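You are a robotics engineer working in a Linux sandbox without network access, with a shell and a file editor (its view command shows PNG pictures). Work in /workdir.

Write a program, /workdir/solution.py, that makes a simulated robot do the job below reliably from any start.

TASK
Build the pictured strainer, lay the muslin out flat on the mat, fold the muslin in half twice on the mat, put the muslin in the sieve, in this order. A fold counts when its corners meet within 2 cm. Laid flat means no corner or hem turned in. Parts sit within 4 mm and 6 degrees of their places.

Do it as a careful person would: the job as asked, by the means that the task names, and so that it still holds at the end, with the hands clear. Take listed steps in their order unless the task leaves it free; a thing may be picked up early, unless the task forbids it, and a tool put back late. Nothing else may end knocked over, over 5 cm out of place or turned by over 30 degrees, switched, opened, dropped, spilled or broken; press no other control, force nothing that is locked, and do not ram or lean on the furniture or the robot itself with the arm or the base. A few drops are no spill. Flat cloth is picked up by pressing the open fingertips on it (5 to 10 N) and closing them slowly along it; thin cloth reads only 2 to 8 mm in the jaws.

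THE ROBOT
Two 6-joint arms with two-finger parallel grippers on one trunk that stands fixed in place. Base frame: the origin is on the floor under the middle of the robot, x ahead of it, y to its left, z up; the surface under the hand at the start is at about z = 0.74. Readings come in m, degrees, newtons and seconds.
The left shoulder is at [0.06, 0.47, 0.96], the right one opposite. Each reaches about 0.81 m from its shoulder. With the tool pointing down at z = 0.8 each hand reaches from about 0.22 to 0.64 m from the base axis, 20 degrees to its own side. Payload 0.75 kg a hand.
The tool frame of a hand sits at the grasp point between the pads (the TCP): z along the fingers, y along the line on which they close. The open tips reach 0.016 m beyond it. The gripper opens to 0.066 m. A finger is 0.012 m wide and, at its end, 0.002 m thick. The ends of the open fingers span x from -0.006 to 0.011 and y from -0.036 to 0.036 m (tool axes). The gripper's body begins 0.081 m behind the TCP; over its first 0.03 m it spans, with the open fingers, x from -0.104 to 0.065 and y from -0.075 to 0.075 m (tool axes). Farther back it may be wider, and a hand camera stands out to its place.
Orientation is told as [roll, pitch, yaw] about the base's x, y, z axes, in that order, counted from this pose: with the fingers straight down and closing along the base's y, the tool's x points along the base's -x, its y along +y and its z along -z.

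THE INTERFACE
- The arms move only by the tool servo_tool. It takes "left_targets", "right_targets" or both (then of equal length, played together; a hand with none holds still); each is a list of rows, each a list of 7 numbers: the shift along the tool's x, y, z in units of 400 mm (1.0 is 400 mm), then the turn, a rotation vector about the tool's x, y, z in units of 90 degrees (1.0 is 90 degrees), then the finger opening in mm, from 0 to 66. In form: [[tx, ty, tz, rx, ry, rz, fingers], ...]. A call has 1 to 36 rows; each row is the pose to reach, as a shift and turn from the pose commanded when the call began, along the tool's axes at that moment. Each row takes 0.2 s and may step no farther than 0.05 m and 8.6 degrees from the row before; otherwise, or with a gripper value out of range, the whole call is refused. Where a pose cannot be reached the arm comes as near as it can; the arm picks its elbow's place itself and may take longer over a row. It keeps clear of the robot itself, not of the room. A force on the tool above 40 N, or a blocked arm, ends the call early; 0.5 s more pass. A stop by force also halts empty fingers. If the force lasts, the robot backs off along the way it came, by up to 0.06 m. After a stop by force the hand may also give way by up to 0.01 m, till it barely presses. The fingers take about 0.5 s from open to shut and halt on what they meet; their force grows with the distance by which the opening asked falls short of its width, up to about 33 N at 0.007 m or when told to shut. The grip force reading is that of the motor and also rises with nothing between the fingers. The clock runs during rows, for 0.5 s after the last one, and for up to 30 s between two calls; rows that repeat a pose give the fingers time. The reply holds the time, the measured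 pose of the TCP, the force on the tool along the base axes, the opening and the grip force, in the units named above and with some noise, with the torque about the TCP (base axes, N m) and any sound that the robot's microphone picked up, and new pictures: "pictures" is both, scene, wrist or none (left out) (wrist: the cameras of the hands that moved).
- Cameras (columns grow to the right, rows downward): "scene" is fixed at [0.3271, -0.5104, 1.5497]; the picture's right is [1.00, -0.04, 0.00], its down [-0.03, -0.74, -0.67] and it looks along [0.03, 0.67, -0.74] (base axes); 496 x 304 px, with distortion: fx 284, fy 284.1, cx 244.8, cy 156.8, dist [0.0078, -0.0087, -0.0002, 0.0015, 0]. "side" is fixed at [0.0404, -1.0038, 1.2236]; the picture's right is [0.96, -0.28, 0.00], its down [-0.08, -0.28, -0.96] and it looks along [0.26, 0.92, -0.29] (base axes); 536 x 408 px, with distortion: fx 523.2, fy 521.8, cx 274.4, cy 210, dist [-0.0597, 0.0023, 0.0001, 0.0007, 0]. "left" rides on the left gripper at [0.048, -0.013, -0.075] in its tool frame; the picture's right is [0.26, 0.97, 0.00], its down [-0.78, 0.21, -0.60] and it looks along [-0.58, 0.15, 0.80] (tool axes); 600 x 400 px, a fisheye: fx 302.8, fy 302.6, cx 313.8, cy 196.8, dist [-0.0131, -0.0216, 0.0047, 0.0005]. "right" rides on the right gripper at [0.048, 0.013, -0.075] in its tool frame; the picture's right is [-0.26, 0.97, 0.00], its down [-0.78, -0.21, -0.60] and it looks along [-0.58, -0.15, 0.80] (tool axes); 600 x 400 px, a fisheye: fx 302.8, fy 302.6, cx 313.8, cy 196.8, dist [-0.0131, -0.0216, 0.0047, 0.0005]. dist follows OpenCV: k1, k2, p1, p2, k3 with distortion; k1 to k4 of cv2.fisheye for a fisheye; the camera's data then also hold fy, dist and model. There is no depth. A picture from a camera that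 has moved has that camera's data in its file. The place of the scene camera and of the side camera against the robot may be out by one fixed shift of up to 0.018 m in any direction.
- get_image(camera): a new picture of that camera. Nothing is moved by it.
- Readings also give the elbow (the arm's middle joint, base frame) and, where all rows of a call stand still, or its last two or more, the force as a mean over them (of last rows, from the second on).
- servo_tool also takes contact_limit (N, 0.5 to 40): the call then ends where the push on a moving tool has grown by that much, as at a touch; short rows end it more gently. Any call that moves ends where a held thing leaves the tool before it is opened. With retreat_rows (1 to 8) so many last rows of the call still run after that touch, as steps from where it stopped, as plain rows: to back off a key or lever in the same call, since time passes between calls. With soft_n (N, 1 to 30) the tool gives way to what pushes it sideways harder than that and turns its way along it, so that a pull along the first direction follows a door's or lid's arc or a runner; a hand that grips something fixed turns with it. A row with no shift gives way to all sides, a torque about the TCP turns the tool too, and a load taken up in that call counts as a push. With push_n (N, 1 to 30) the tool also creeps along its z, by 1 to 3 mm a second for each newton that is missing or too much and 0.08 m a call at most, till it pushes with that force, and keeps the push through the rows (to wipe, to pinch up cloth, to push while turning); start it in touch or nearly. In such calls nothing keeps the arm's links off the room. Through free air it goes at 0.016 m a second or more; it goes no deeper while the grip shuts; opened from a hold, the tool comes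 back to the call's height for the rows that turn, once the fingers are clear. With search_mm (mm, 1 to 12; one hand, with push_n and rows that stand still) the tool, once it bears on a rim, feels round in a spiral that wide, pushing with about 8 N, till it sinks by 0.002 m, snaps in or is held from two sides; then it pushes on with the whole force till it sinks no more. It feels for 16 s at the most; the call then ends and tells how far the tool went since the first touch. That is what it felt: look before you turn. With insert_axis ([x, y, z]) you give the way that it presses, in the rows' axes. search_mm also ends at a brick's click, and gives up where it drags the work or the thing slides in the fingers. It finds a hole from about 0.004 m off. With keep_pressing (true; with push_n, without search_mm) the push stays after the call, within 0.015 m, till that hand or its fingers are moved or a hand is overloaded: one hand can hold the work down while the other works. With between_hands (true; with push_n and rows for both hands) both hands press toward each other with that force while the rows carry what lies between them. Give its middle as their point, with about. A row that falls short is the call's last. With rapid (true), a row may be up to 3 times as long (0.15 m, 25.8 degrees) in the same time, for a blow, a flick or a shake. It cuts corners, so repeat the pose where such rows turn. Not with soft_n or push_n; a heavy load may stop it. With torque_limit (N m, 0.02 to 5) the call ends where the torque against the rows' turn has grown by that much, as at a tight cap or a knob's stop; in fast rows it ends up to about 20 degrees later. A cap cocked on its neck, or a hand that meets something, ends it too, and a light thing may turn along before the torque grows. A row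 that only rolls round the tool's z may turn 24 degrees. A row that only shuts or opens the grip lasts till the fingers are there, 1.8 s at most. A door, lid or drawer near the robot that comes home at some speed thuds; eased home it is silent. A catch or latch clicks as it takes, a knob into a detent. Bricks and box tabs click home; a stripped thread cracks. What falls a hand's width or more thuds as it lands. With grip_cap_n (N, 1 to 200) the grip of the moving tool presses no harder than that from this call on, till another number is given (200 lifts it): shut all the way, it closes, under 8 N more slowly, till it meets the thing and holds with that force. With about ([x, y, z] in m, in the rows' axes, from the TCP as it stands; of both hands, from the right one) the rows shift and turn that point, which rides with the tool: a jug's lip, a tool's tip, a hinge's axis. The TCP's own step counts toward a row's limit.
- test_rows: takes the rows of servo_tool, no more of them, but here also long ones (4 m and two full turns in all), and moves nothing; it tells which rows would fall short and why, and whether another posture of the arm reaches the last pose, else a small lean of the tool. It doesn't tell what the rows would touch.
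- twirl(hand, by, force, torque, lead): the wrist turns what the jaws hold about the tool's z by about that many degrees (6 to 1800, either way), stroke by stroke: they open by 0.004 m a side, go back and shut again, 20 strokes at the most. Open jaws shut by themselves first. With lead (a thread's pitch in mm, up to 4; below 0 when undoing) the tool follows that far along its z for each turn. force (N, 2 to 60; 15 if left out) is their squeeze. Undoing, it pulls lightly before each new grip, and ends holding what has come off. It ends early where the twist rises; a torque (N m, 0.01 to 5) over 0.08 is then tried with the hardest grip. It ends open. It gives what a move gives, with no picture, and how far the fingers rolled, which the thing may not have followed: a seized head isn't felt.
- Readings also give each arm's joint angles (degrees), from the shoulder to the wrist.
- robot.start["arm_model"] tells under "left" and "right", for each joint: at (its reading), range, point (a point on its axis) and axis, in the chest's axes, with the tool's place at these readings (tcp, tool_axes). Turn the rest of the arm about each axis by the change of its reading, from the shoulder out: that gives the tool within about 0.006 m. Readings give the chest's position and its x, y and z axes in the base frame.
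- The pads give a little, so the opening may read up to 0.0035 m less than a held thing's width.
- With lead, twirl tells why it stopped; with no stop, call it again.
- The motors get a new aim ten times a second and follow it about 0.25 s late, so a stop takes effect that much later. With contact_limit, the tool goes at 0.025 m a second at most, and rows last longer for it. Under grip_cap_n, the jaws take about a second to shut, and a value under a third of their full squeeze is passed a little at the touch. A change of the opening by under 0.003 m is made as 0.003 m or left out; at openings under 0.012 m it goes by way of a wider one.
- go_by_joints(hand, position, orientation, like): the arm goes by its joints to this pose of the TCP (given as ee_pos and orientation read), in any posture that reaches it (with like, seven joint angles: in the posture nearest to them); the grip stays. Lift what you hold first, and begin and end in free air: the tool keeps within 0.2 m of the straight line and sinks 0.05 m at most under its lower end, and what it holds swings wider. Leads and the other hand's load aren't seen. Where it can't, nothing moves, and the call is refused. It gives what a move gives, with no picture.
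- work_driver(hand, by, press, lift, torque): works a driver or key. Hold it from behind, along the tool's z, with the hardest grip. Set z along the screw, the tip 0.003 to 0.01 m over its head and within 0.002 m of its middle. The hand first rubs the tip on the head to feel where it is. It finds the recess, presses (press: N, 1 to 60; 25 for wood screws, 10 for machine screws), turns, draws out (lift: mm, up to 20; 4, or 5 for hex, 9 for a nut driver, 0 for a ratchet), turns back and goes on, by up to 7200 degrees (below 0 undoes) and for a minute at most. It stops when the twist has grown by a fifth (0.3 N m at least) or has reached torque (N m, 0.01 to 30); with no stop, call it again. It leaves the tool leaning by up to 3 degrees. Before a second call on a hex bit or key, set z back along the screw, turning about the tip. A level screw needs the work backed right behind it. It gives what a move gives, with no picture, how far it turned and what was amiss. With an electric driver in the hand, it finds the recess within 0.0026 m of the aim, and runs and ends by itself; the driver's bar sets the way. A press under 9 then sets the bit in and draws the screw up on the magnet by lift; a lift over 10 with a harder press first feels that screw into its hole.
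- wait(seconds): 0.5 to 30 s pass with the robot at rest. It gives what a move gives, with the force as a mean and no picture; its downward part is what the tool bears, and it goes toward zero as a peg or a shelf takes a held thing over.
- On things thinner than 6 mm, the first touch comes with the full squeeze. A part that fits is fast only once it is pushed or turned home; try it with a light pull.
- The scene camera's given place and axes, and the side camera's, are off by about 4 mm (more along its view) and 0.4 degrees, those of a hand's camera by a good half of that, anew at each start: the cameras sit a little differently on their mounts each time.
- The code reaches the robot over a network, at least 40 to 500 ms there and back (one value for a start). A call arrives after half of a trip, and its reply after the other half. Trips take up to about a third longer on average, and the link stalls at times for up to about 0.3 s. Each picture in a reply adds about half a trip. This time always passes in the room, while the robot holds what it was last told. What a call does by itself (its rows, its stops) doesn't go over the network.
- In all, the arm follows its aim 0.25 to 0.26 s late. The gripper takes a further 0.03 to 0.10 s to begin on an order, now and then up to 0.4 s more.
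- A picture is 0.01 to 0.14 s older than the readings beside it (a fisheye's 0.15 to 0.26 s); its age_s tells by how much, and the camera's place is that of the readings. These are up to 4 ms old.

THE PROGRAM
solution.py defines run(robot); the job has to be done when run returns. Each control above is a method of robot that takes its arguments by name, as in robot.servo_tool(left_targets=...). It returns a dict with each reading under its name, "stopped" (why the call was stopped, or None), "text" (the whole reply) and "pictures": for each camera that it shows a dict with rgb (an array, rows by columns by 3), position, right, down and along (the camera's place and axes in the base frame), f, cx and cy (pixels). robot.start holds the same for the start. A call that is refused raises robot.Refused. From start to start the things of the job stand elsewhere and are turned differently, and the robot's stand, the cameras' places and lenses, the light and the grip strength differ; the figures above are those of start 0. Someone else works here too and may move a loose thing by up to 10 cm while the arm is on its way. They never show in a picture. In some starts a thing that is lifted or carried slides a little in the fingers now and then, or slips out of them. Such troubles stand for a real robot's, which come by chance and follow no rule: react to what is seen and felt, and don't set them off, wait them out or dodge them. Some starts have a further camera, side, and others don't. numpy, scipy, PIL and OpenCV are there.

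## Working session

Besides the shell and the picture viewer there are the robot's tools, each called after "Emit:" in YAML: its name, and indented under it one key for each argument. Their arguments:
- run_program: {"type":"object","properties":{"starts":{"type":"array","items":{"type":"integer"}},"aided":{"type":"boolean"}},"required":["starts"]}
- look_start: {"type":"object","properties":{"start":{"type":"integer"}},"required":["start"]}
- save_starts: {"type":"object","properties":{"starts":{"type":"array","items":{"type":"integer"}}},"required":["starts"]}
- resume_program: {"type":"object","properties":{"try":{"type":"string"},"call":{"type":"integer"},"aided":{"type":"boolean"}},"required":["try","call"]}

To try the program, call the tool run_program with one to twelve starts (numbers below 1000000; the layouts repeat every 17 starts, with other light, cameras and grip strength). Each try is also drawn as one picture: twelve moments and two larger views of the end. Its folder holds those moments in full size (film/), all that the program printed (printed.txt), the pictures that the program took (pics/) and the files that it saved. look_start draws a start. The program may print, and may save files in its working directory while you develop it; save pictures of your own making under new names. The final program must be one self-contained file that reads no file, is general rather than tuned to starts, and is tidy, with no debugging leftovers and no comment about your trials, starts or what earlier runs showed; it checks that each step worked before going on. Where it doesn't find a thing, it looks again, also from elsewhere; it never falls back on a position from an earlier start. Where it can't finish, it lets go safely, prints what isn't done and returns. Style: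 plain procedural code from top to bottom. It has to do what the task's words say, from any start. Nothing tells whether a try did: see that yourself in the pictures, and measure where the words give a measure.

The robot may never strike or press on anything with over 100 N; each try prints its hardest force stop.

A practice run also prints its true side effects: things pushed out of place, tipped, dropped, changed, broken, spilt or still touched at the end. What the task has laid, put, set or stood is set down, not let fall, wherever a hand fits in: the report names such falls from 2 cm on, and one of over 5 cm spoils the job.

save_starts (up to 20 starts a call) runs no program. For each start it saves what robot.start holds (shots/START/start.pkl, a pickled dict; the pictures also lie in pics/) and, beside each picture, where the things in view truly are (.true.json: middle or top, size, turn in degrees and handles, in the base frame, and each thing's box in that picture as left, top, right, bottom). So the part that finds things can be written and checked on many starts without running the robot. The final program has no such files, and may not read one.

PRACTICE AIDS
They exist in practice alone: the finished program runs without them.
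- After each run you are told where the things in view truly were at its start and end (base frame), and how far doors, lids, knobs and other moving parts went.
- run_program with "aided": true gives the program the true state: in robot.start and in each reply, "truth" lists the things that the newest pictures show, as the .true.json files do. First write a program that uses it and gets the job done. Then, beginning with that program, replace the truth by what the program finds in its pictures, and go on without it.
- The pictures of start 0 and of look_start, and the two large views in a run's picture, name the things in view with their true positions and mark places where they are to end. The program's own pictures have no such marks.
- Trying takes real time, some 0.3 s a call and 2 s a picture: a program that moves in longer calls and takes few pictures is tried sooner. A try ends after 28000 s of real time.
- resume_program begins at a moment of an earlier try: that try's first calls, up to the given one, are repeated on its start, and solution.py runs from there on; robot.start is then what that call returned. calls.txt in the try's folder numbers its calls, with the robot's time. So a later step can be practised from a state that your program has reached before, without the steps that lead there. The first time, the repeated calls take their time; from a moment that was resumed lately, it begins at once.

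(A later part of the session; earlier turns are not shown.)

```bash
cd /workdir && ls && wc -l src/*.py solution.py t5.py && cat t5.py && cat mk
```

```text
an.py
c1.py
c2.py
cal1.py
cal2.py
col.py
dev.py
devc.py
f1.py
fake.py
fr.py
k1.py
k2.py
lock
m1.pkl
m1.py
m2.py
m3.py
mk
mm.py
mont.py
pics
rp.py
runs
s1.py
s2.py
shots
solution.py
src
src_015
start0
t1.py
t2.py
t3.py
t4.py
t5.py
t6.py
t7.py
t8.py
v
z1.py
z2.py
    94 src/10_geom.py
   262 src/20_arm.py
   181 src/30_vision.py
   101 src/35_filter.py
   165 src/40_space.py
    49 src/45_map.py
   156 src/60_cloth.py
   137 src/63_pinch.py
   152 src/65_handle.py
   131 src/70_fold.py
  1563 solution.py
    24 t5.py
  3015 total

def run(robot):
    global BEST_SKEW, IRON
    w = aided_start(robot); m = place_of(w, "mat")[:3, 3]; v = w["var"]
    BEST_SKEW = [.05, .4, .75][v % 3]
    target = np.array([.52, -.22, MAT_TOP]); flat = False
    for k in range(8):
        checkpoint(w, k)
        cloth, corners, miss, gaps = see(w, target)
        flat = cloth["share"] > .965 and gaps.max() < .013 and side_lengths(corners).min() > .226
        if flat or k == 7: break
        plan = choose_spread(w, cloth) if cloth["middle"][1] > -.15 else None
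        if plan: print("plan", plan["score"], plan["hem"], plan["way"]); spread_out(w, plan)
        else: draw_out(w, cloth)
        target = m + [0, -.02, 0] if cloth_state(w).mean(0)[1] > -.15 else cloth["middle"]
    if flat:
        for step in (fold_first, fold_second):
            checkpoint(w, "fold"); print("fold plan")
            if not step(w, corners): return
            cloth, corners, miss, gaps = see(w, target)
        checkpoint(w, "sieve"); sv = w["true_sieve"]
        assume(w, "sieve", upright(*sv["centre"][:2], .774, rad(sv["yaw"])))
        put_in_sieve(w, corners); cloth_state(w, "end"); w["robot"].get_image(camera="scene")
    if "_map" in w: save_map(w)
#!/bin/bash
cat src/[1-8]*.py devc.py "$@" dev.py > solution.py && python3 -c "import ast;ast.parse(open('solution.py').read())"
```

```bash
cd /workdir && cat src/10_geom.py src/20_arm.py
```

```text
import cv2
import numpy as np

TABLE, TABLE_EDGE = 0.74, 0.222
HANDS = ("left", "right")
SIDES = {"left": 1.0, "right": -1.0}
DOWN = np.diag([-1.0, 1.0, -1.0])
UP = np.array([0.0, 0.0, 1.0])


class GiveUp(Exception):
    """A step cannot be finished."""


# ---------------------------------------------------------------- poses

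def rot(vector):
    return cv2.Rodrigues(np.asarray(vector, float))[0]


def rotvec(R):
    skew = np.array([R[2, 1] - R[1, 2], R[0, 2] - R[2, 0], R[1, 0] - R[0, 1]]) / 2
    sine, cosine = np.linalg.norm(skew), (np.trace(R) - 1) / 2
    if cosine < -0.99:
        return cv2.Rodrigues(np.ascontiguousarray(R))[0].ravel()
    return skew * np.arctan2(sine, cosine) / max(sine, 1e-15)


def pose(R=np.eye(3), p=(0, 0, 0)):
    T = np.eye(4)
    T[:3, :3], T[:3, 3] = R, p
    return T


def inv(T):
    return pose(T[:3, :3].T, -T[:3, :3].T @ T[:3, 3])


def apply(T, points):
    return np.asarray(points, float) @ T[:3, :3].T + T[:3, 3]


def from6(v):
    return pose(rot(v[3:]), v[:3])


def to6(T):
    return np.r_[T[:3, 3], rotvec(T[:3, :3])]


def upright(x, y, z, yaw=0.0):
    return pose(rot(UP * yaw), (x, y, z))


def shifted(T, shift):
    return pose(T[:3, :3], T[:3, 3] + shift)


def raised(T, height):
    return shifted(T, UP * height)


def yaw_of(T):
    return np.arctan2(T[1, 0], T[0, 0])


def wrap(angle, period=2 * np.pi):
    return (angle + period / 2) % period - period / 2


def unit(v):
    return v / (np.linalg.norm(v, axis=-1, keepdims=True) + 1e-12)


def heading(angle):
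    return np.array([np.cos(angle), np.sin(angle), 0.0])


def bearing(v):
    return np.arctan2(v[1], v[0])


def tool_axes(yaw=0.0, pitch=0.0, roll=0.0):
    return rot(UP * yaw) @ rot([0, pitch, 0]) @ rot([roll, 0, 0]) @ DOWN


def between(A, B, share):
    turn = rotvec(A[:3, :3].T @ B[:3, :3])
    return pose(A[:3, :3] @ rot(turn * share), A[:3, 3] + (B[:3, 3] - A[:3, 3]) * share)


def spread(*sigmas):
    return np.diag(np.concatenate([np.atleast_1d(s) for s in sigmas]) ** 2.0)


# ---------------------------------------------------------------- arms

JOINTS = [0, 1, 3, 4, 5, 6]
OPEN = 66.0
STIFFNESS = np.degrees([4.2, 4.2, 3.8, 2.2, 2.2, 2.2])


def chain(arm, q):
    """The tool's pose at the joint angles q, and its Jacobian."""
    T, points, axes = np.eye(4), [], []
    for axis, point, turn in zip(arm["axes"], arm["points"], q - arm["at"]):
        points.append(apply(T, point))
        axes.append(T[:3, :3] @ axis)
        R = rot(axis * turn)
        T = T @ pose(R, point - R @ point)
    T = T @ arm["tool"]
    return T, np.c_[np.cross(axes, T[:3, 3] - np.array(points)), axes].T


def solve_joints(arm, T, q):
    """Joint angles near q that put the tool at T, or None."""
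    for _ in range(40):
        now, J = chain(arm, q)
        miss = np.r_[T[:3, 3] - now[:3, 3], rotvec(T[:3, :3] @ now[:3, :3].T)]
        if np.abs(miss).max() < 2e-6:
            return q
        step = np.linalg.solve(J.T @ J + 1e-7 * np.eye(6), J.T @ miss)
        q = q + step * min(1.0, 0.3 / np.abs(step).max())
        q[2] = max(q[2], np.radians(13.0))
    return None


def fresh_joints(arm, T):
    """Joint angles for T with the elbow up and the wrist bent down, or None."""
    side = SIDES[arm["hand"]]
    way = bearing(apply(T, [0, 0, -0.2]) - arm["points"][1])
    roll = wrap(np.arctan2(-T[0, 1], T[1, 1]) - way)
    return solve_joints(arm, T, np.array([-side * way, 0.3, 1.3, 0.0, 1.3, side * roll]))


def reachable(arm, T):
    q = fresh_joints(arm, T)
    return (q is not None and q[2] > np.radians(30.0) and q[4] > np.radians(15.0)
            and bool(np.all((q > arm["range"][:, 0] + 0.1) & (q < arm["range"][:, 1] - 0.1))))


def within_reach(arm, T):
    """T, drawn toward the shoulder if the arm is too short for it."""
    span = apply(T, [0, 0, -0.2]) - arm["points"][1]
    return shifted(T, -unit(span) * max(np.linalg.norm(span) - 0.598, 0.0))


def new_arm(start, hand):
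    model, chest = start["arm_model"][hand], np.array(start["chest position"])
    axes = rot(rotvec(np.array(model["tool_axes"]).T @ DOWN)) @ DOWN
    return {"hand": hand, "at": np.radians(model["at"])[JOINTS], "range": np.radians(model["range"])[JOINTS],
            "axes": unit(np.array(model["axis"])[JOINTS]), "points": np.array(model["point"])[JOINTS] + chest,
            "tool": pose(axes, np.array(model["tcp"]) + chest),
            "trim": np.zeros((2, 6)), "load": 0.0, "grip": OPEN, "lost_aim": True}


def take_readings(w, reply):
    w["reply"] = reply
    for hand in HANDS:
        arm = w[hand]
        roll, pitch, yaw = np.radians(reply[hand + "_orientation"])
        arm["read"] = pose(tool_axes(yaw, pitch, roll), reply[hand + "_ee_pos"])
        coarse = np.radians(reply[hand + "_joint angles"])[JOINTS]
        fine = solve_joints(arm, arm["read"], coarse)
        arm["q"] = fine if fine is not None and np.abs(fine - coarse).max() < 0.02 else coarse
        arm["opening"] = reply[hand + "_opening"]
        arm["force"] = np.array(reply.get(hand + "_mean force", reply[hand + "_wrist_force"]))


def arm_errors(w, hand, state=None):
    """What the filter holds of an arm: its joints' errors, its camera mount's error, and its height error."""
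    own = (w["state"] if state is None else state)[13 * HANDS.index(hand):]
    return own[:6], own[6:12], own[12]


def tool(w, hand, q=None, state=None):
    """Where the tool truly is at these joint readings."""
    joints, _, height = arm_errors(w, hand, state)
    return raised(chain(w[hand], (w[hand]["q"] if q is None else q) + joints)[0], height)


def readings_for(w, hand, T, near):
    """The joint readings at which the tool truly is at T."""
    joints, _, height = arm_errors(w, hand)
    q = solve_joints(w[hand], within_reach(w[hand], raised(T, -height)), near + joints)
    if q is None:
        raise GiveUp("the %s arm cannot reach %s" % (hand, np.round(T[:3, 3], 2)))
    return q - joints


def reset_aim(w, hand):
    """Stay in place by an absolute command, after which the arm's aim is known again."""
    arm = w[hand]
    q = arm["q"] - softness(arm, arm["q"])[0]
    aim = chain(arm, q)[0]
    R = aim[:3, :3] @ DOWN
    angles = np.degrees([np.arctan2(R[2, 1], R[2, 2]), -np.arcsin(R[2, 0]), np.arctan2(R[1, 0], R[0, 0])])
    try:
        take_readings(w, w["robot"].go_by_joints(hand=hand, position=aim[:3, 3].tolist(), orientation=angles.tolist(),
                                                 like=np.insert(np.degrees(q), 2, 0.0).tolist()))
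    except w["robot"].Refused:
        return
    arm["aim"], arm["lost_aim"] = aim, False


def regain_aims(w, hands):
    for hand in hands:
        if w[hand]["lost_aim"]:
            reset_aim(w, hand)


def play(w, aims, grips, **options):
    """Send each hand's list of aims and openings; tell whether they all ran."""
    count = len(next(iter(aims.values())))
    for first in range(0, count, 36):
        rows = {}
        for hand in aims:
            steps = [to6(inv(w[hand]["aim"]) @ T) for T in aims[hand][first:first + 36]]
            rows[hand + "_targets"] = [[*map(float, v[:3] / 0.4), *map(float, v[3:] / (np.pi / 2)), float(g)]
                                       for v, g in zip(steps, grips[hand][first:])]
        shown = options.get("pictures", "none") if first + 36 >= count else "none"
        reply = w["robot"].servo_tool(**rows, **{**options, "pictures": shown})
        take_readings(w, reply)
        for hand in aims:
            arm = w[hand]
            arm["aim"], arm["grip"] = aims[hand][:first + 36][-1], grips[hand][:first + 36][-1]
            if reply["stopped"] or "push_n" in options or hand + " hand out of reach" in reply["text"]:
                arm["aim"], arm["lost_aim"] = arm["read"], True
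            if reply["stopped"]:
                arm["grip"] = grips[hand][0]
        if reply["stopped"]:
            return False
    return True


def split_turn(arm, T):
    """A tool's lean as a rotation vector, and its yaw counted from the way that the arm reaches out."""
    lean = unit(np.cross(-UP, T[:3, 2])) * np.arccos(np.clip(-T[2, 2], -1, 1))
    R, way = rot(-lean) @ T[:3, :3], bearing(apply(T, [0, 0, -0.2]) - arm["points"][1])
    return np.r_[lean[:2], way + wrap(np.arctan2(-R[0, 1], R[1, 1]) - way)]


def turn_between(arm, A, B):
    return np.linalg.norm(split_turn(arm, B) - split_turn(arm, A))


def swung(arm, A, B, share):
    """A pose on the way from A to B, turning the way round that the wrist allows."""
    turn = split_turn(arm, A) * (1 - share) + split_turn(arm, B) * share
    return pose(rot([turn[0], turn[1], 0.0]) @ tool_axes(turn[2]), A[:3, 3] + (B[:3, 3] - A[:3, 3]) * share)


def lay_path(w, starts, goals, step):
    """Cut the straight lines through each hand's goals into rows, the same number for all hands."""
    paths = {hand: [starts[hand]] for hand in goals}
    for leg in range(len(next(iter(goals.values())))):
        ends = {hand: (paths[hand][-1], goals[hand][leg]) for hand in goals}
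        count = max(max(np.linalg.norm(B[:3, 3] - A[:3, 3]) / step, turn_between(w[hand], A, B) / min(0.125, step * 6))
                    for hand, (A, B) in ends.items())
        count = max(int(np.ceil(count)), 1)
        for hand, (A, B) in ends.items():
            paths[hand] += [swung(w[hand], A, B, k / count) for k in range(1, count + 1)]
    for path in paths.values():
        path.insert(-1, between(path[-2], path[-1], 0.7))
    return paths


def softness(arm, q):
    """How far each joint sags under gravity, and how far it trails its aim because of friction."""
    shoulder, elbow, wrist = -chain(arm, q)[1][2, [1, 2, 4]]
    torque = 19.1 * shoulder - 7.6 * elbow - 7.2 * wrist + arm["load"] * shoulder
    sag = np.array([0.0, 0.1 + 0.19 * torque, 0.25, 0.0, 0.05, 0.0])
    drag = np.array([0.12, 0.48 + 0.096 * abs(torque), 0.46, 0.08, 0.26, 0.11])
    return np.radians(sag), np.radians(drag)


def lead_friction(w, hand, path, force):
    """Aims that make the joints follow the path in spite of their friction, and the ways they turn last."""
    arm = w[hand]
    q, slack, way, angles, ways = arm["q"], arm["q"], np.zeros(6), [], []
    for T in path:
        q = readings_for(w, hand, T, q)
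        moving = np.abs(q - slack) > 0.001
        way = np.where(moving, np.sign(q - slack), way)
        slack = np.where(moving, q - way * 0.001, slack)
        angles.append(q)
        ways.append(way)
    ways[0] = ways[1]
    aims = []
    for q, turning in zip(angles + [angles[-1]] * 2, ways + [way, 0 * way]):
        sag, drag = softness(arm, q)
        trim = arm["trim"].mean(0) + turning * (arm["trim"][1] - arm["trim"][0]) / 2
        push = -force * chain(arm, q)[1][2] / STIFFNESS
        aims.append(chain(arm, q - sag + turning * drag + trim + push)[0])
    return aims, angles[-1], way


def pressing_aim(arm, q, force):
    """The aim that makes the tool, when it rests on something at the joint readings q, bear down with this force."""
    sag, drag = softness(arm, q)
    torques = -force * chain(arm, q)[1][2]
    return chain(arm, q - sag + torques / STIFFNESS + 0.5 * drag * (np.arange(6) == 1))[0]


def within_row_limits(w, aims):
    """Put in extra rows wherever a step is too long for one."""
    out = {hand: [w[hand]["aim"]] for hand in aims}
    for row in range(len(next(iter(aims.values())))):
        sizes = [to6(inv(out[hand][-1]) @ aims[hand][row]) for hand in aims]
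        count = 1 + int(max(max(np.linalg.norm(v[:3]) / 0.048, np.linalg.norm(v[3:]) / 0.145) for v in sizes))
        for hand in aims:
            last = out[hand][-1]
            out[hand] += [between(last, aims[hand][row], k / count) for k in range(1, count + 1)]
    return {hand: rows[1:] for hand, rows in out.items()}


def move_hands(w, goals, step=0.035, grip=None, learn=False, force=0.0, **options):
    """Move the tools along straight lines through their goals; tell whether the move ran to its end.

    `grip` is one opening, or each hand's openings in the last rows; `force` bears down on the way."""
    paths = lay_path(w, {hand: tool(w, hand) for hand in goals}, goals, step)
    plans = {hand: lead_friction(w, hand, paths[hand], force) for hand in goals}
    aims = within_row_limits(w, {hand: plans[hand][0] for hand in goals})
    lasts = grip if isinstance(grip, dict) else {hand: [w[hand]["grip"] if grip is None else grip] for hand in goals}
    grips = {hand: ([lasts[hand][0]] * len(aims[hand]) + lasts[hand])[-len(aims[hand]):] for hand in goals}
    done = play(w, aims, grips, **options)
    for hand, (_, wanted, way) in plans.items():
        arm = w[hand]
        if done and learn and not arm["lost_aim"]:
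            limit = 0.6 * softness(arm, wanted)[1] + 0.001
            arm["trim"] = np.clip(arm["trim"] + 0.5 * (wanted - arm["q"]) * np.array([way < 0, way > 0]), -limit, limit)
    return done


def move(w, hand, *goals, **options):
    return move_hands(w, {hand: list(goals)}, **options)


def miss_of(w, hand, goal, point=(0, 0, 0)):
    """How far a point that rides with the tool is from its goal."""
    return apply(tool(w, hand), point) - apply(goal, point)


def settle(w, hand, goal, tolerance=0.001, point=(0, 0, 0), tries=4, **options):
    """Creep to the goal in free air until the readings agree with it."""
    for _ in range(tries):
        miss = miss_of(w, hand, goal, point)
        if np.linalg.norm(miss * [1, 1, 0.5]) < tolerance:
            return True
        move(w, hand, goal, step=0.008, learn=True, **options)
    return False


def set_grips(w, hands, opening, **options):
    """Change the opening while the arms stand still."""
    return play(w, {hand: [w[hand]["aim"]] * 2 for hand in hands}, dict.fromkeys(hands, [opening] * 2), **options)
```

```bash
cd /workdir && cat src/30_vision.py src/35_filter.py
```

```text
# ---------------------------------------------------------------- cameras

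FINGER = np.array([[0.009, 0, 0.014], [0.009, 0.002, 0.014], [-0.004, 0, 0.016], [-0.004, 0.002, 0.016],
                   [0.021, 0.022, -0.041], [0.019, 0, -0.041], [-0.014, 0, -0.058], [-0.012, 0, -0.068],
                   [-0.012, 0.022, -0.068], [0.02, 0.022, -0.068]])
KNUCKLE = np.array([[0.0155 + 0.014 * np.cos(a), y, -0.055 + 0.014 * np.sin(a)]
                    for a in np.arange(12) * np.pi / 6 for y in (0, 0.024)]
                   + [[x, y, -0.072] for x in (-0.01, 0.026) for y in (0, 0.03)])


def project(view, points):
    """Pixels of points given in the frame of a fisheye camera."""
    radius = np.hypot(points[..., 0], points[..., 1]) + 1e-12
    angle, k = np.minimum(np.arctan2(radius, points[..., 2]), 1.5), view["dist"]
    square = angle * angle
    scale = angle * (1 + square * (k[0] + square * (k[1] + square * (k[2] + square * k[3])))) / radius
    return np.stack([view["f"] * scale * points[..., 0] + view["cx"],
                     view["fy"] * scale * points[..., 1] + view["cy"]], -1)


def pixels(view, points):
    """Pixels of points given in the base frame."""
    return project(view, apply(inv(view["camera"]), points))


def sight_lines(view, uv):
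    """Directions, in the base frame, in which pixels look."""
    x, y = (uv[..., 0] - view["cx"]) / view["f"], (uv[..., 1] - view["cy"]) / view["fy"]
    radius, k = np.hypot(x, y) + 1e-12, view["dist"]
    angle = radius
    for _ in range(6):
        angle = radius / (1 + k[0] * angle ** 2 + k[1] * angle ** 4 + k[2] * angle ** 6 + k[3] * angle ** 8)
    local = np.stack([np.sin(angle) * x / radius, np.sin(angle) * y / radius, np.cos(angle)], -1)
    return local @ view["camera"][:3, :3].T


def sample(image, uv, how=cv2.INTER_LINEAR):
    uv = uv.astype(np.float32)
    return cv2.remap(image, uv[..., 0], uv[..., 1], how)


def disc(radius):
    return cv2.getStructuringElement(cv2.MORPH_ELLIPSE, (2 * radius + 1, 2 * radius + 1))


def hide(view, points, margin=3):
    """Mark the convex body with these corners (camera frame) as blocking the view."""
    i, j = np.triu_indices(len(points), 1)
    dense = np.vstack([points[i] + (points[j] - points[i]) * share for share in np.linspace(0, 1, 7)])
    dense = dense[dense[:, 2] > 0.1 * np.linalg.norm(dense, axis=1)]
    if len(dense) > 2:
        blocked = np.zeros_like(view["free"])
        cv2.fillConvexPoly(blocked, cv2.convexHull(project(view, dense).astype(np.int32)), 1)
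        view["free"][cv2.dilate(blocked, disc(margin)) > 0] = 0


def mount(w, hand, state=None):
    """The pose of a hand's camera in its tool frame."""
    return w[hand]["mount"] @ from6(arm_errors(w, hand, state)[1])


def camera_pose(w, view, state=None):
    return tool(w, view["hand"], view["q"], state) @ mount(w, view["hand"], state)


def make_view(w, hand, picture):
    """A hand camera's picture with its pose and the mask of what the fingers leave free."""
    view = dict(picture, hand=hand, q=w[hand]["q"], opening=w[hand]["opening"])
    view["smooth"] = cv2.GaussianBlur(picture["rgb"].astype(np.float32), (0, 0), 0.7)
    rows, columns = np.indices(picture["rgb"].shape[:2])
    view["free"] = (np.hypot(columns - view["cx"], rows - view["cy"]) < view["f"]).astype(np.uint8)
    view["camera"] = camera_pose(w, view)
    for side in (-1, 1):
        for body in (FINGER, KNUCKLE):
            hide(view, apply(inv(mount(w, hand)), (body + [0, view["opening"] / 2, 0]) * [1, side, 1]), 5)
    return view


def look(w, hand):
    return make_view(w, hand, w["robot"].get_image(camera=hand)["pictures"][hand])


def viewpoint(w, hand, target, distance, yaw=0.0, pitch=0.3, roll=0.0, ahead=0.33):
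    """The tool's pose from which its camera sees the target this far off, a little ahead of the fingertips."""
    R = tool_axes(yaw, pitch, roll)
    in_tool = w[hand]["mount"][:3, 3] + distance * np.array([-np.sin(ahead), 0.0, np.cos(ahead)])
    return pose(R, np.asarray(target, float) - R @ (in_tool * [1, 0, 1]))


# ---------------------------------------------------------------- outlines
# An outline is an array of rows: a point, the tangent there (counter-clockwise round the thing,
# as the camera sees it), and the way in which the colour changes outward (zero for any way).

ANY, BRIGHTER = np.zeros(3), np.ones(3) / 3 ** 0.5
BLUER = np.array([-1.0, 0.0, 1.0]) / 2 ** 0.5
GREENER = np.array([-1.0, 2.0, -1.0]) / 6 ** 0.5


def line(a, b, colour, step=0.005):
    a, b = np.asarray(a, float), np.asarray(b, float)
    count = max(int(np.linalg.norm(b - a) / step), 2)
    share = (np.arange(count)[:, None] + 0.5) / count
    return np.c_[a + share * (b - a), np.tile(unit(b - a), (count, 1)), np.tile(colour, (count, 1))]


def circle(middle, radius, colour, count=24):
    angle = (np.arange(count) + 0.5) * 2 * np.pi / count
    out = np.c_[np.cos(angle), np.sin(angle), np.zeros(count)]
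    return np.c_[np.asarray(middle) + radius * out, np.cross(UP, out), np.tile(colour, (count, 1))]


def facing(outline, eye):
    """Which points of a level outline have their outer side turned to the eye."""
    return (np.cross(outline[:, 3:6], UP) * (eye - outline[:, :3])).sum(1) > 0


def rectangle(half_x, half_y, z, colour, step=0.005):
    corners = np.array([[half_x, half_y, z], [-half_x, half_y, z], [-half_x, -half_y, z], [half_x, -half_y, z]])
    return np.vstack([line(corners[k - 1], corners[k], colour, step) for k in range(4)])


def silhouette(top, height, eye):
    """The outline of an upright solid with this top edge: its foot on the near side, its top on the far."""
    outline = top.copy()
    outline[facing(top, eye), 2] -= height
    return outline


def flanks(radius, low, high, eye, colour, step=0.003):
    """The two straight edges of an upright cylinder's outline."""
    spread_angle = np.arccos(min(radius / np.hypot(eye[0], eye[1]), 1.0))
    right, left = (radius * heading(bearing(eye) + side * spread_angle) for side in (1, -1))
    return np.vstack([line(right + UP * low, right + UP * high, colour, step),
                      line(left + UP * high, left + UP * low, colour, step)])


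def find_edges(view, T, outline, reach):
    """Look for each outline point's edge up to `reach` pixels across it; T puts the outline in the camera frame."""
    points = apply(T, outline[:, :3])
    uv = project(view, points)
    along = unit(project(view, points + 1e-4 * outline[:, 3:6] @ T[:3, :3].T) - uv)
    out = along[:, ::-1] * [-1, 1]
    offsets = np.arange(-reach - 1, reach + 1.1, 0.5)
    grid = uv[:, None] + offsets[None, :, None] * out[:, None]
    profile = sum(sample(view["smooth"], grid + k * along[:, None], cv2.INTER_CUBIC) for k in (-1, 0, 1)) / 3
    free = sample(view["free"], grid, cv2.INTER_NEAREST) > 0
    change = profile[:, 2:] - profile[:, :-2]
    strength = np.where(outline[:, 6:].any(1)[:, None], (change * outline[:, None, 6:]).sum(2),
                        np.linalg.norm(change, axis=2))
    before, here, after = strength[:, :-2], strength[:, 1:-1], strength[:, 2:]
    offsets = offsets[2:-2]
    peaks = (here > before) & (here >= after) & (here > 3.0) & free[:, :-4] & free[:, 4:]
    score = np.sqrt(np.abs(here)) * peaks * np.exp(-0.5 * (offsets / reach) ** 2)
    best = np.arange(len(uv)), score.argmax(1)
    offset = offsets[best[1]] + 0.25 * (before - after)[best] / np.minimum((before - 2 * here + after)[best], -1e-6)
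    seen = free[:, free.shape[1] // 2] & (points[:, 2] > 0)
    return uv + offset[:, None] * out, out, seen & (score[best] > 0), seen


def fit_outline(view, guess, shape, doubt, reaches):
    """Fit a thing's pose in the camera frame to the picture's edges, given a guess and its covariance."""
    T, prior = guess, np.linalg.inv(doubt)
    information, error, seen = np.zeros((6, 6)), np.zeros(0), np.zeros(0)
    for reach in reaches:
        outline = shape(inv(T)[:3, 3])
        edge, out, found, seen = find_edges(view, T, outline, reach)

        def errors(trial):
            return ((project(view, apply(trial, outline[found, :3])) - edge[found]) * out[found]).sum(1)

        for _ in range(3):
            error = errors(T)
            J = np.stack([(errors(T @ from6(d * 1e-6)) - error) / 1e-6 for d in np.eye(6)], 1)
            weight = 1 / (1 + (error / (0.25 * reach)) ** 2) / (0.35 * reach) ** 2
            information = J.T @ (J * weight[:, None])
            T = T @ from6(-np.linalg.solve(information + prior, J.T @ (weight * error) + prior @ to6(inv(guess) @ T)))
        error = errors(T)
    hits = int((np.abs(error) < 0.8).sum())
    return {"pose": T, "information": information, "hits": hits, "share": hits / max(seen.sum(), 1)}


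# ---------------------------------------------------------------- calibration
# One Kalman filter holds, for each arm, its six joint errors, the error of its camera's mount
# and that of its height over the table, and for each thing that stands upright its place (x, y, z of its top) and its turn.

ARM_DOUBT = np.r_[np.radians([0.8, 0.8, 0.8, 2.0, 2.0, 2.0]), [0.003] * 3, np.radians([0.3] * 3), 0.008]
JITTER = spread([0.0004] * 3, np.radians([0.1] * 3))


def new_world(robot):
    start = robot.start
    w = {"robot": robot, "state": np.zeros(26), "doubt": spread(ARM_DOUBT, ARM_DOUBT), "slots": {}, "blocks": {}}
    for hand in HANDS:
        w[hand] = new_arm(start, hand)
    take_readings(w, start)
    for hand in HANDS:
        picture = start["pictures"][hand]
        left, _, right = np.linalg.svd(np.c_[picture["right"], picture["down"], picture["along"]])
        w[hand]["mount"] = inv(w[hand]["read"]) @ pose(left @ right, picture["position"])
        w[hand]["aim"] = w[hand]["read"]
    return w


def place_of(w, name, state=None):
    first = w["slots"][name]
    return upright(*(w["state"] if state is None else state)[first:first + 4])


def assume(w, name, T, across=0.015, height=0.0004, turn=0.1):
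    """Start afresh with a thing at about this pose."""
    if name not in w["slots"]:
        w["slots"][name] = len(w["state"])
        w["state"], w["doubt"] = np.pad(w["state"], (0, 4)), np.pad(w["doubt"], (0, 4))
    own = slice(w["slots"][name], w["slots"][name] + 4)
    w["state"][own] = [*T[:3, 3], yaw_of(T)]
    w["doubt"][own, :] = w["doubt"][:, own] = 0
    w["doubt"][own, own] = spread([across, across, height, turn])


def loosen(w, name, across, turn):
    """Allow for a thing having been nudged."""
    own = slice(w["slots"][name], w["slots"][name] + 4)
    w["doubt"][own, own] += spread([across, across, 0.0, turn])


def linearise(w, view, predict, state):
    """A predicted pose in the camera frame, how it changes with the state, and its scatter from picture to picture."""
    T = predict(state)
    J = np.zeros((6, len(state)))
    first = 13 * HANDS.index(view["hand"])
    for k in [*range(first, first + 13), *range(26, len(state))]:
        nudged = state.copy()
        nudged[k] += 1e-6
        J[:, k] = to6(inv(T) @ predict(nudged)) / 1e-6
    in_tool = mount(w, view["hand"], state) @ T
    wrist = pose(p=(0, 0, -0.1))
    G = np.stack([to6(inv(in_tool) @ wrist @ from6(d * 1e-6) @ inv(wrist) @ in_tool) / 1e-6 for d in np.eye(6)], 1)
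    return T, J, G @ JITTER @ G.T


def reaches_for(view, T, doubt, shape):
    """Search widths in pixels, from what the doubt allows down to a fine one."""
    points = shape(inv(T)[:3, 3])[::7, :3]
    root = np.linalg.cholesky(doubt + 1e-14 * np.eye(6))
    shifts = [project(view, apply(T @ from6(column), points)) - project(view, apply(T, points)) for column in root.T]
    width = 2.5 * np.median(np.sqrt(sum((shift ** 2).sum(1) for shift in shifts)))
    return [reach for reach in (18, 12, 8, 5) if reach < 1.5 * width] + [4, 3, 2, 2]


def absorb(w, view, predict, fit, scattered=True):
    """Update the filter with a fitted pose, unless it is too far from what was expected."""
    state = w["state"].copy()
    for _ in range(3):
        T, J, scatter = linearise(w, view, predict, state)
        weight = fit["information"] @ np.linalg.inv(np.eye(6) + scattered * scatter @ fit["information"])
        weight = weight @ np.linalg.inv(np.eye(6) + J @ w["doubt"] @ J.T @ weight)
        surprise = to6(inv(T) @ fit["pose"]) + J @ (state - w["state"])
        gain = w["doubt"] @ J.T @ weight
        state = w["state"] + gain @ surprise
    fit["surprise"] = float(surprise @ weight @ surprise)
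    if fit["surprise"] > 45:
        return False
    doubt = w["doubt"] - gain @ J @ w["doubt"]
    w["state"], w["doubt"] = state, (doubt + doubt.T) / 2
    view["camera"] = camera_pose(w, view)
    return True


def observe(w, view, name, shape, share=0.6, hits=25):
    """Fit an upright thing where it is expected in the view, and learn from it; tell whether it was there."""
    def predict(state):
        return inv(camera_pose(w, view, state)) @ place_of(w, name, state)

    guess, J, scatter = linearise(w, view, predict, w["state"])
    doubt = J @ w["doubt"] @ J.T + scatter
    fit = fit_outline(view, guess, shape, doubt, reaches_for(view, guess, doubt, shape))
    good = fit["share"] >= share and fit["hits"] >= hits and absorb(w, view, predict, fit)
    w["last_fit"] = fit  # DEV
    print("observe", name, view["hand"], good, fit["hits"], round(fit["share"], 2), round(fit.get("surprise", -1), 1), w["state"][w["slots"][name]:][:4])  # DEV
    return good
```

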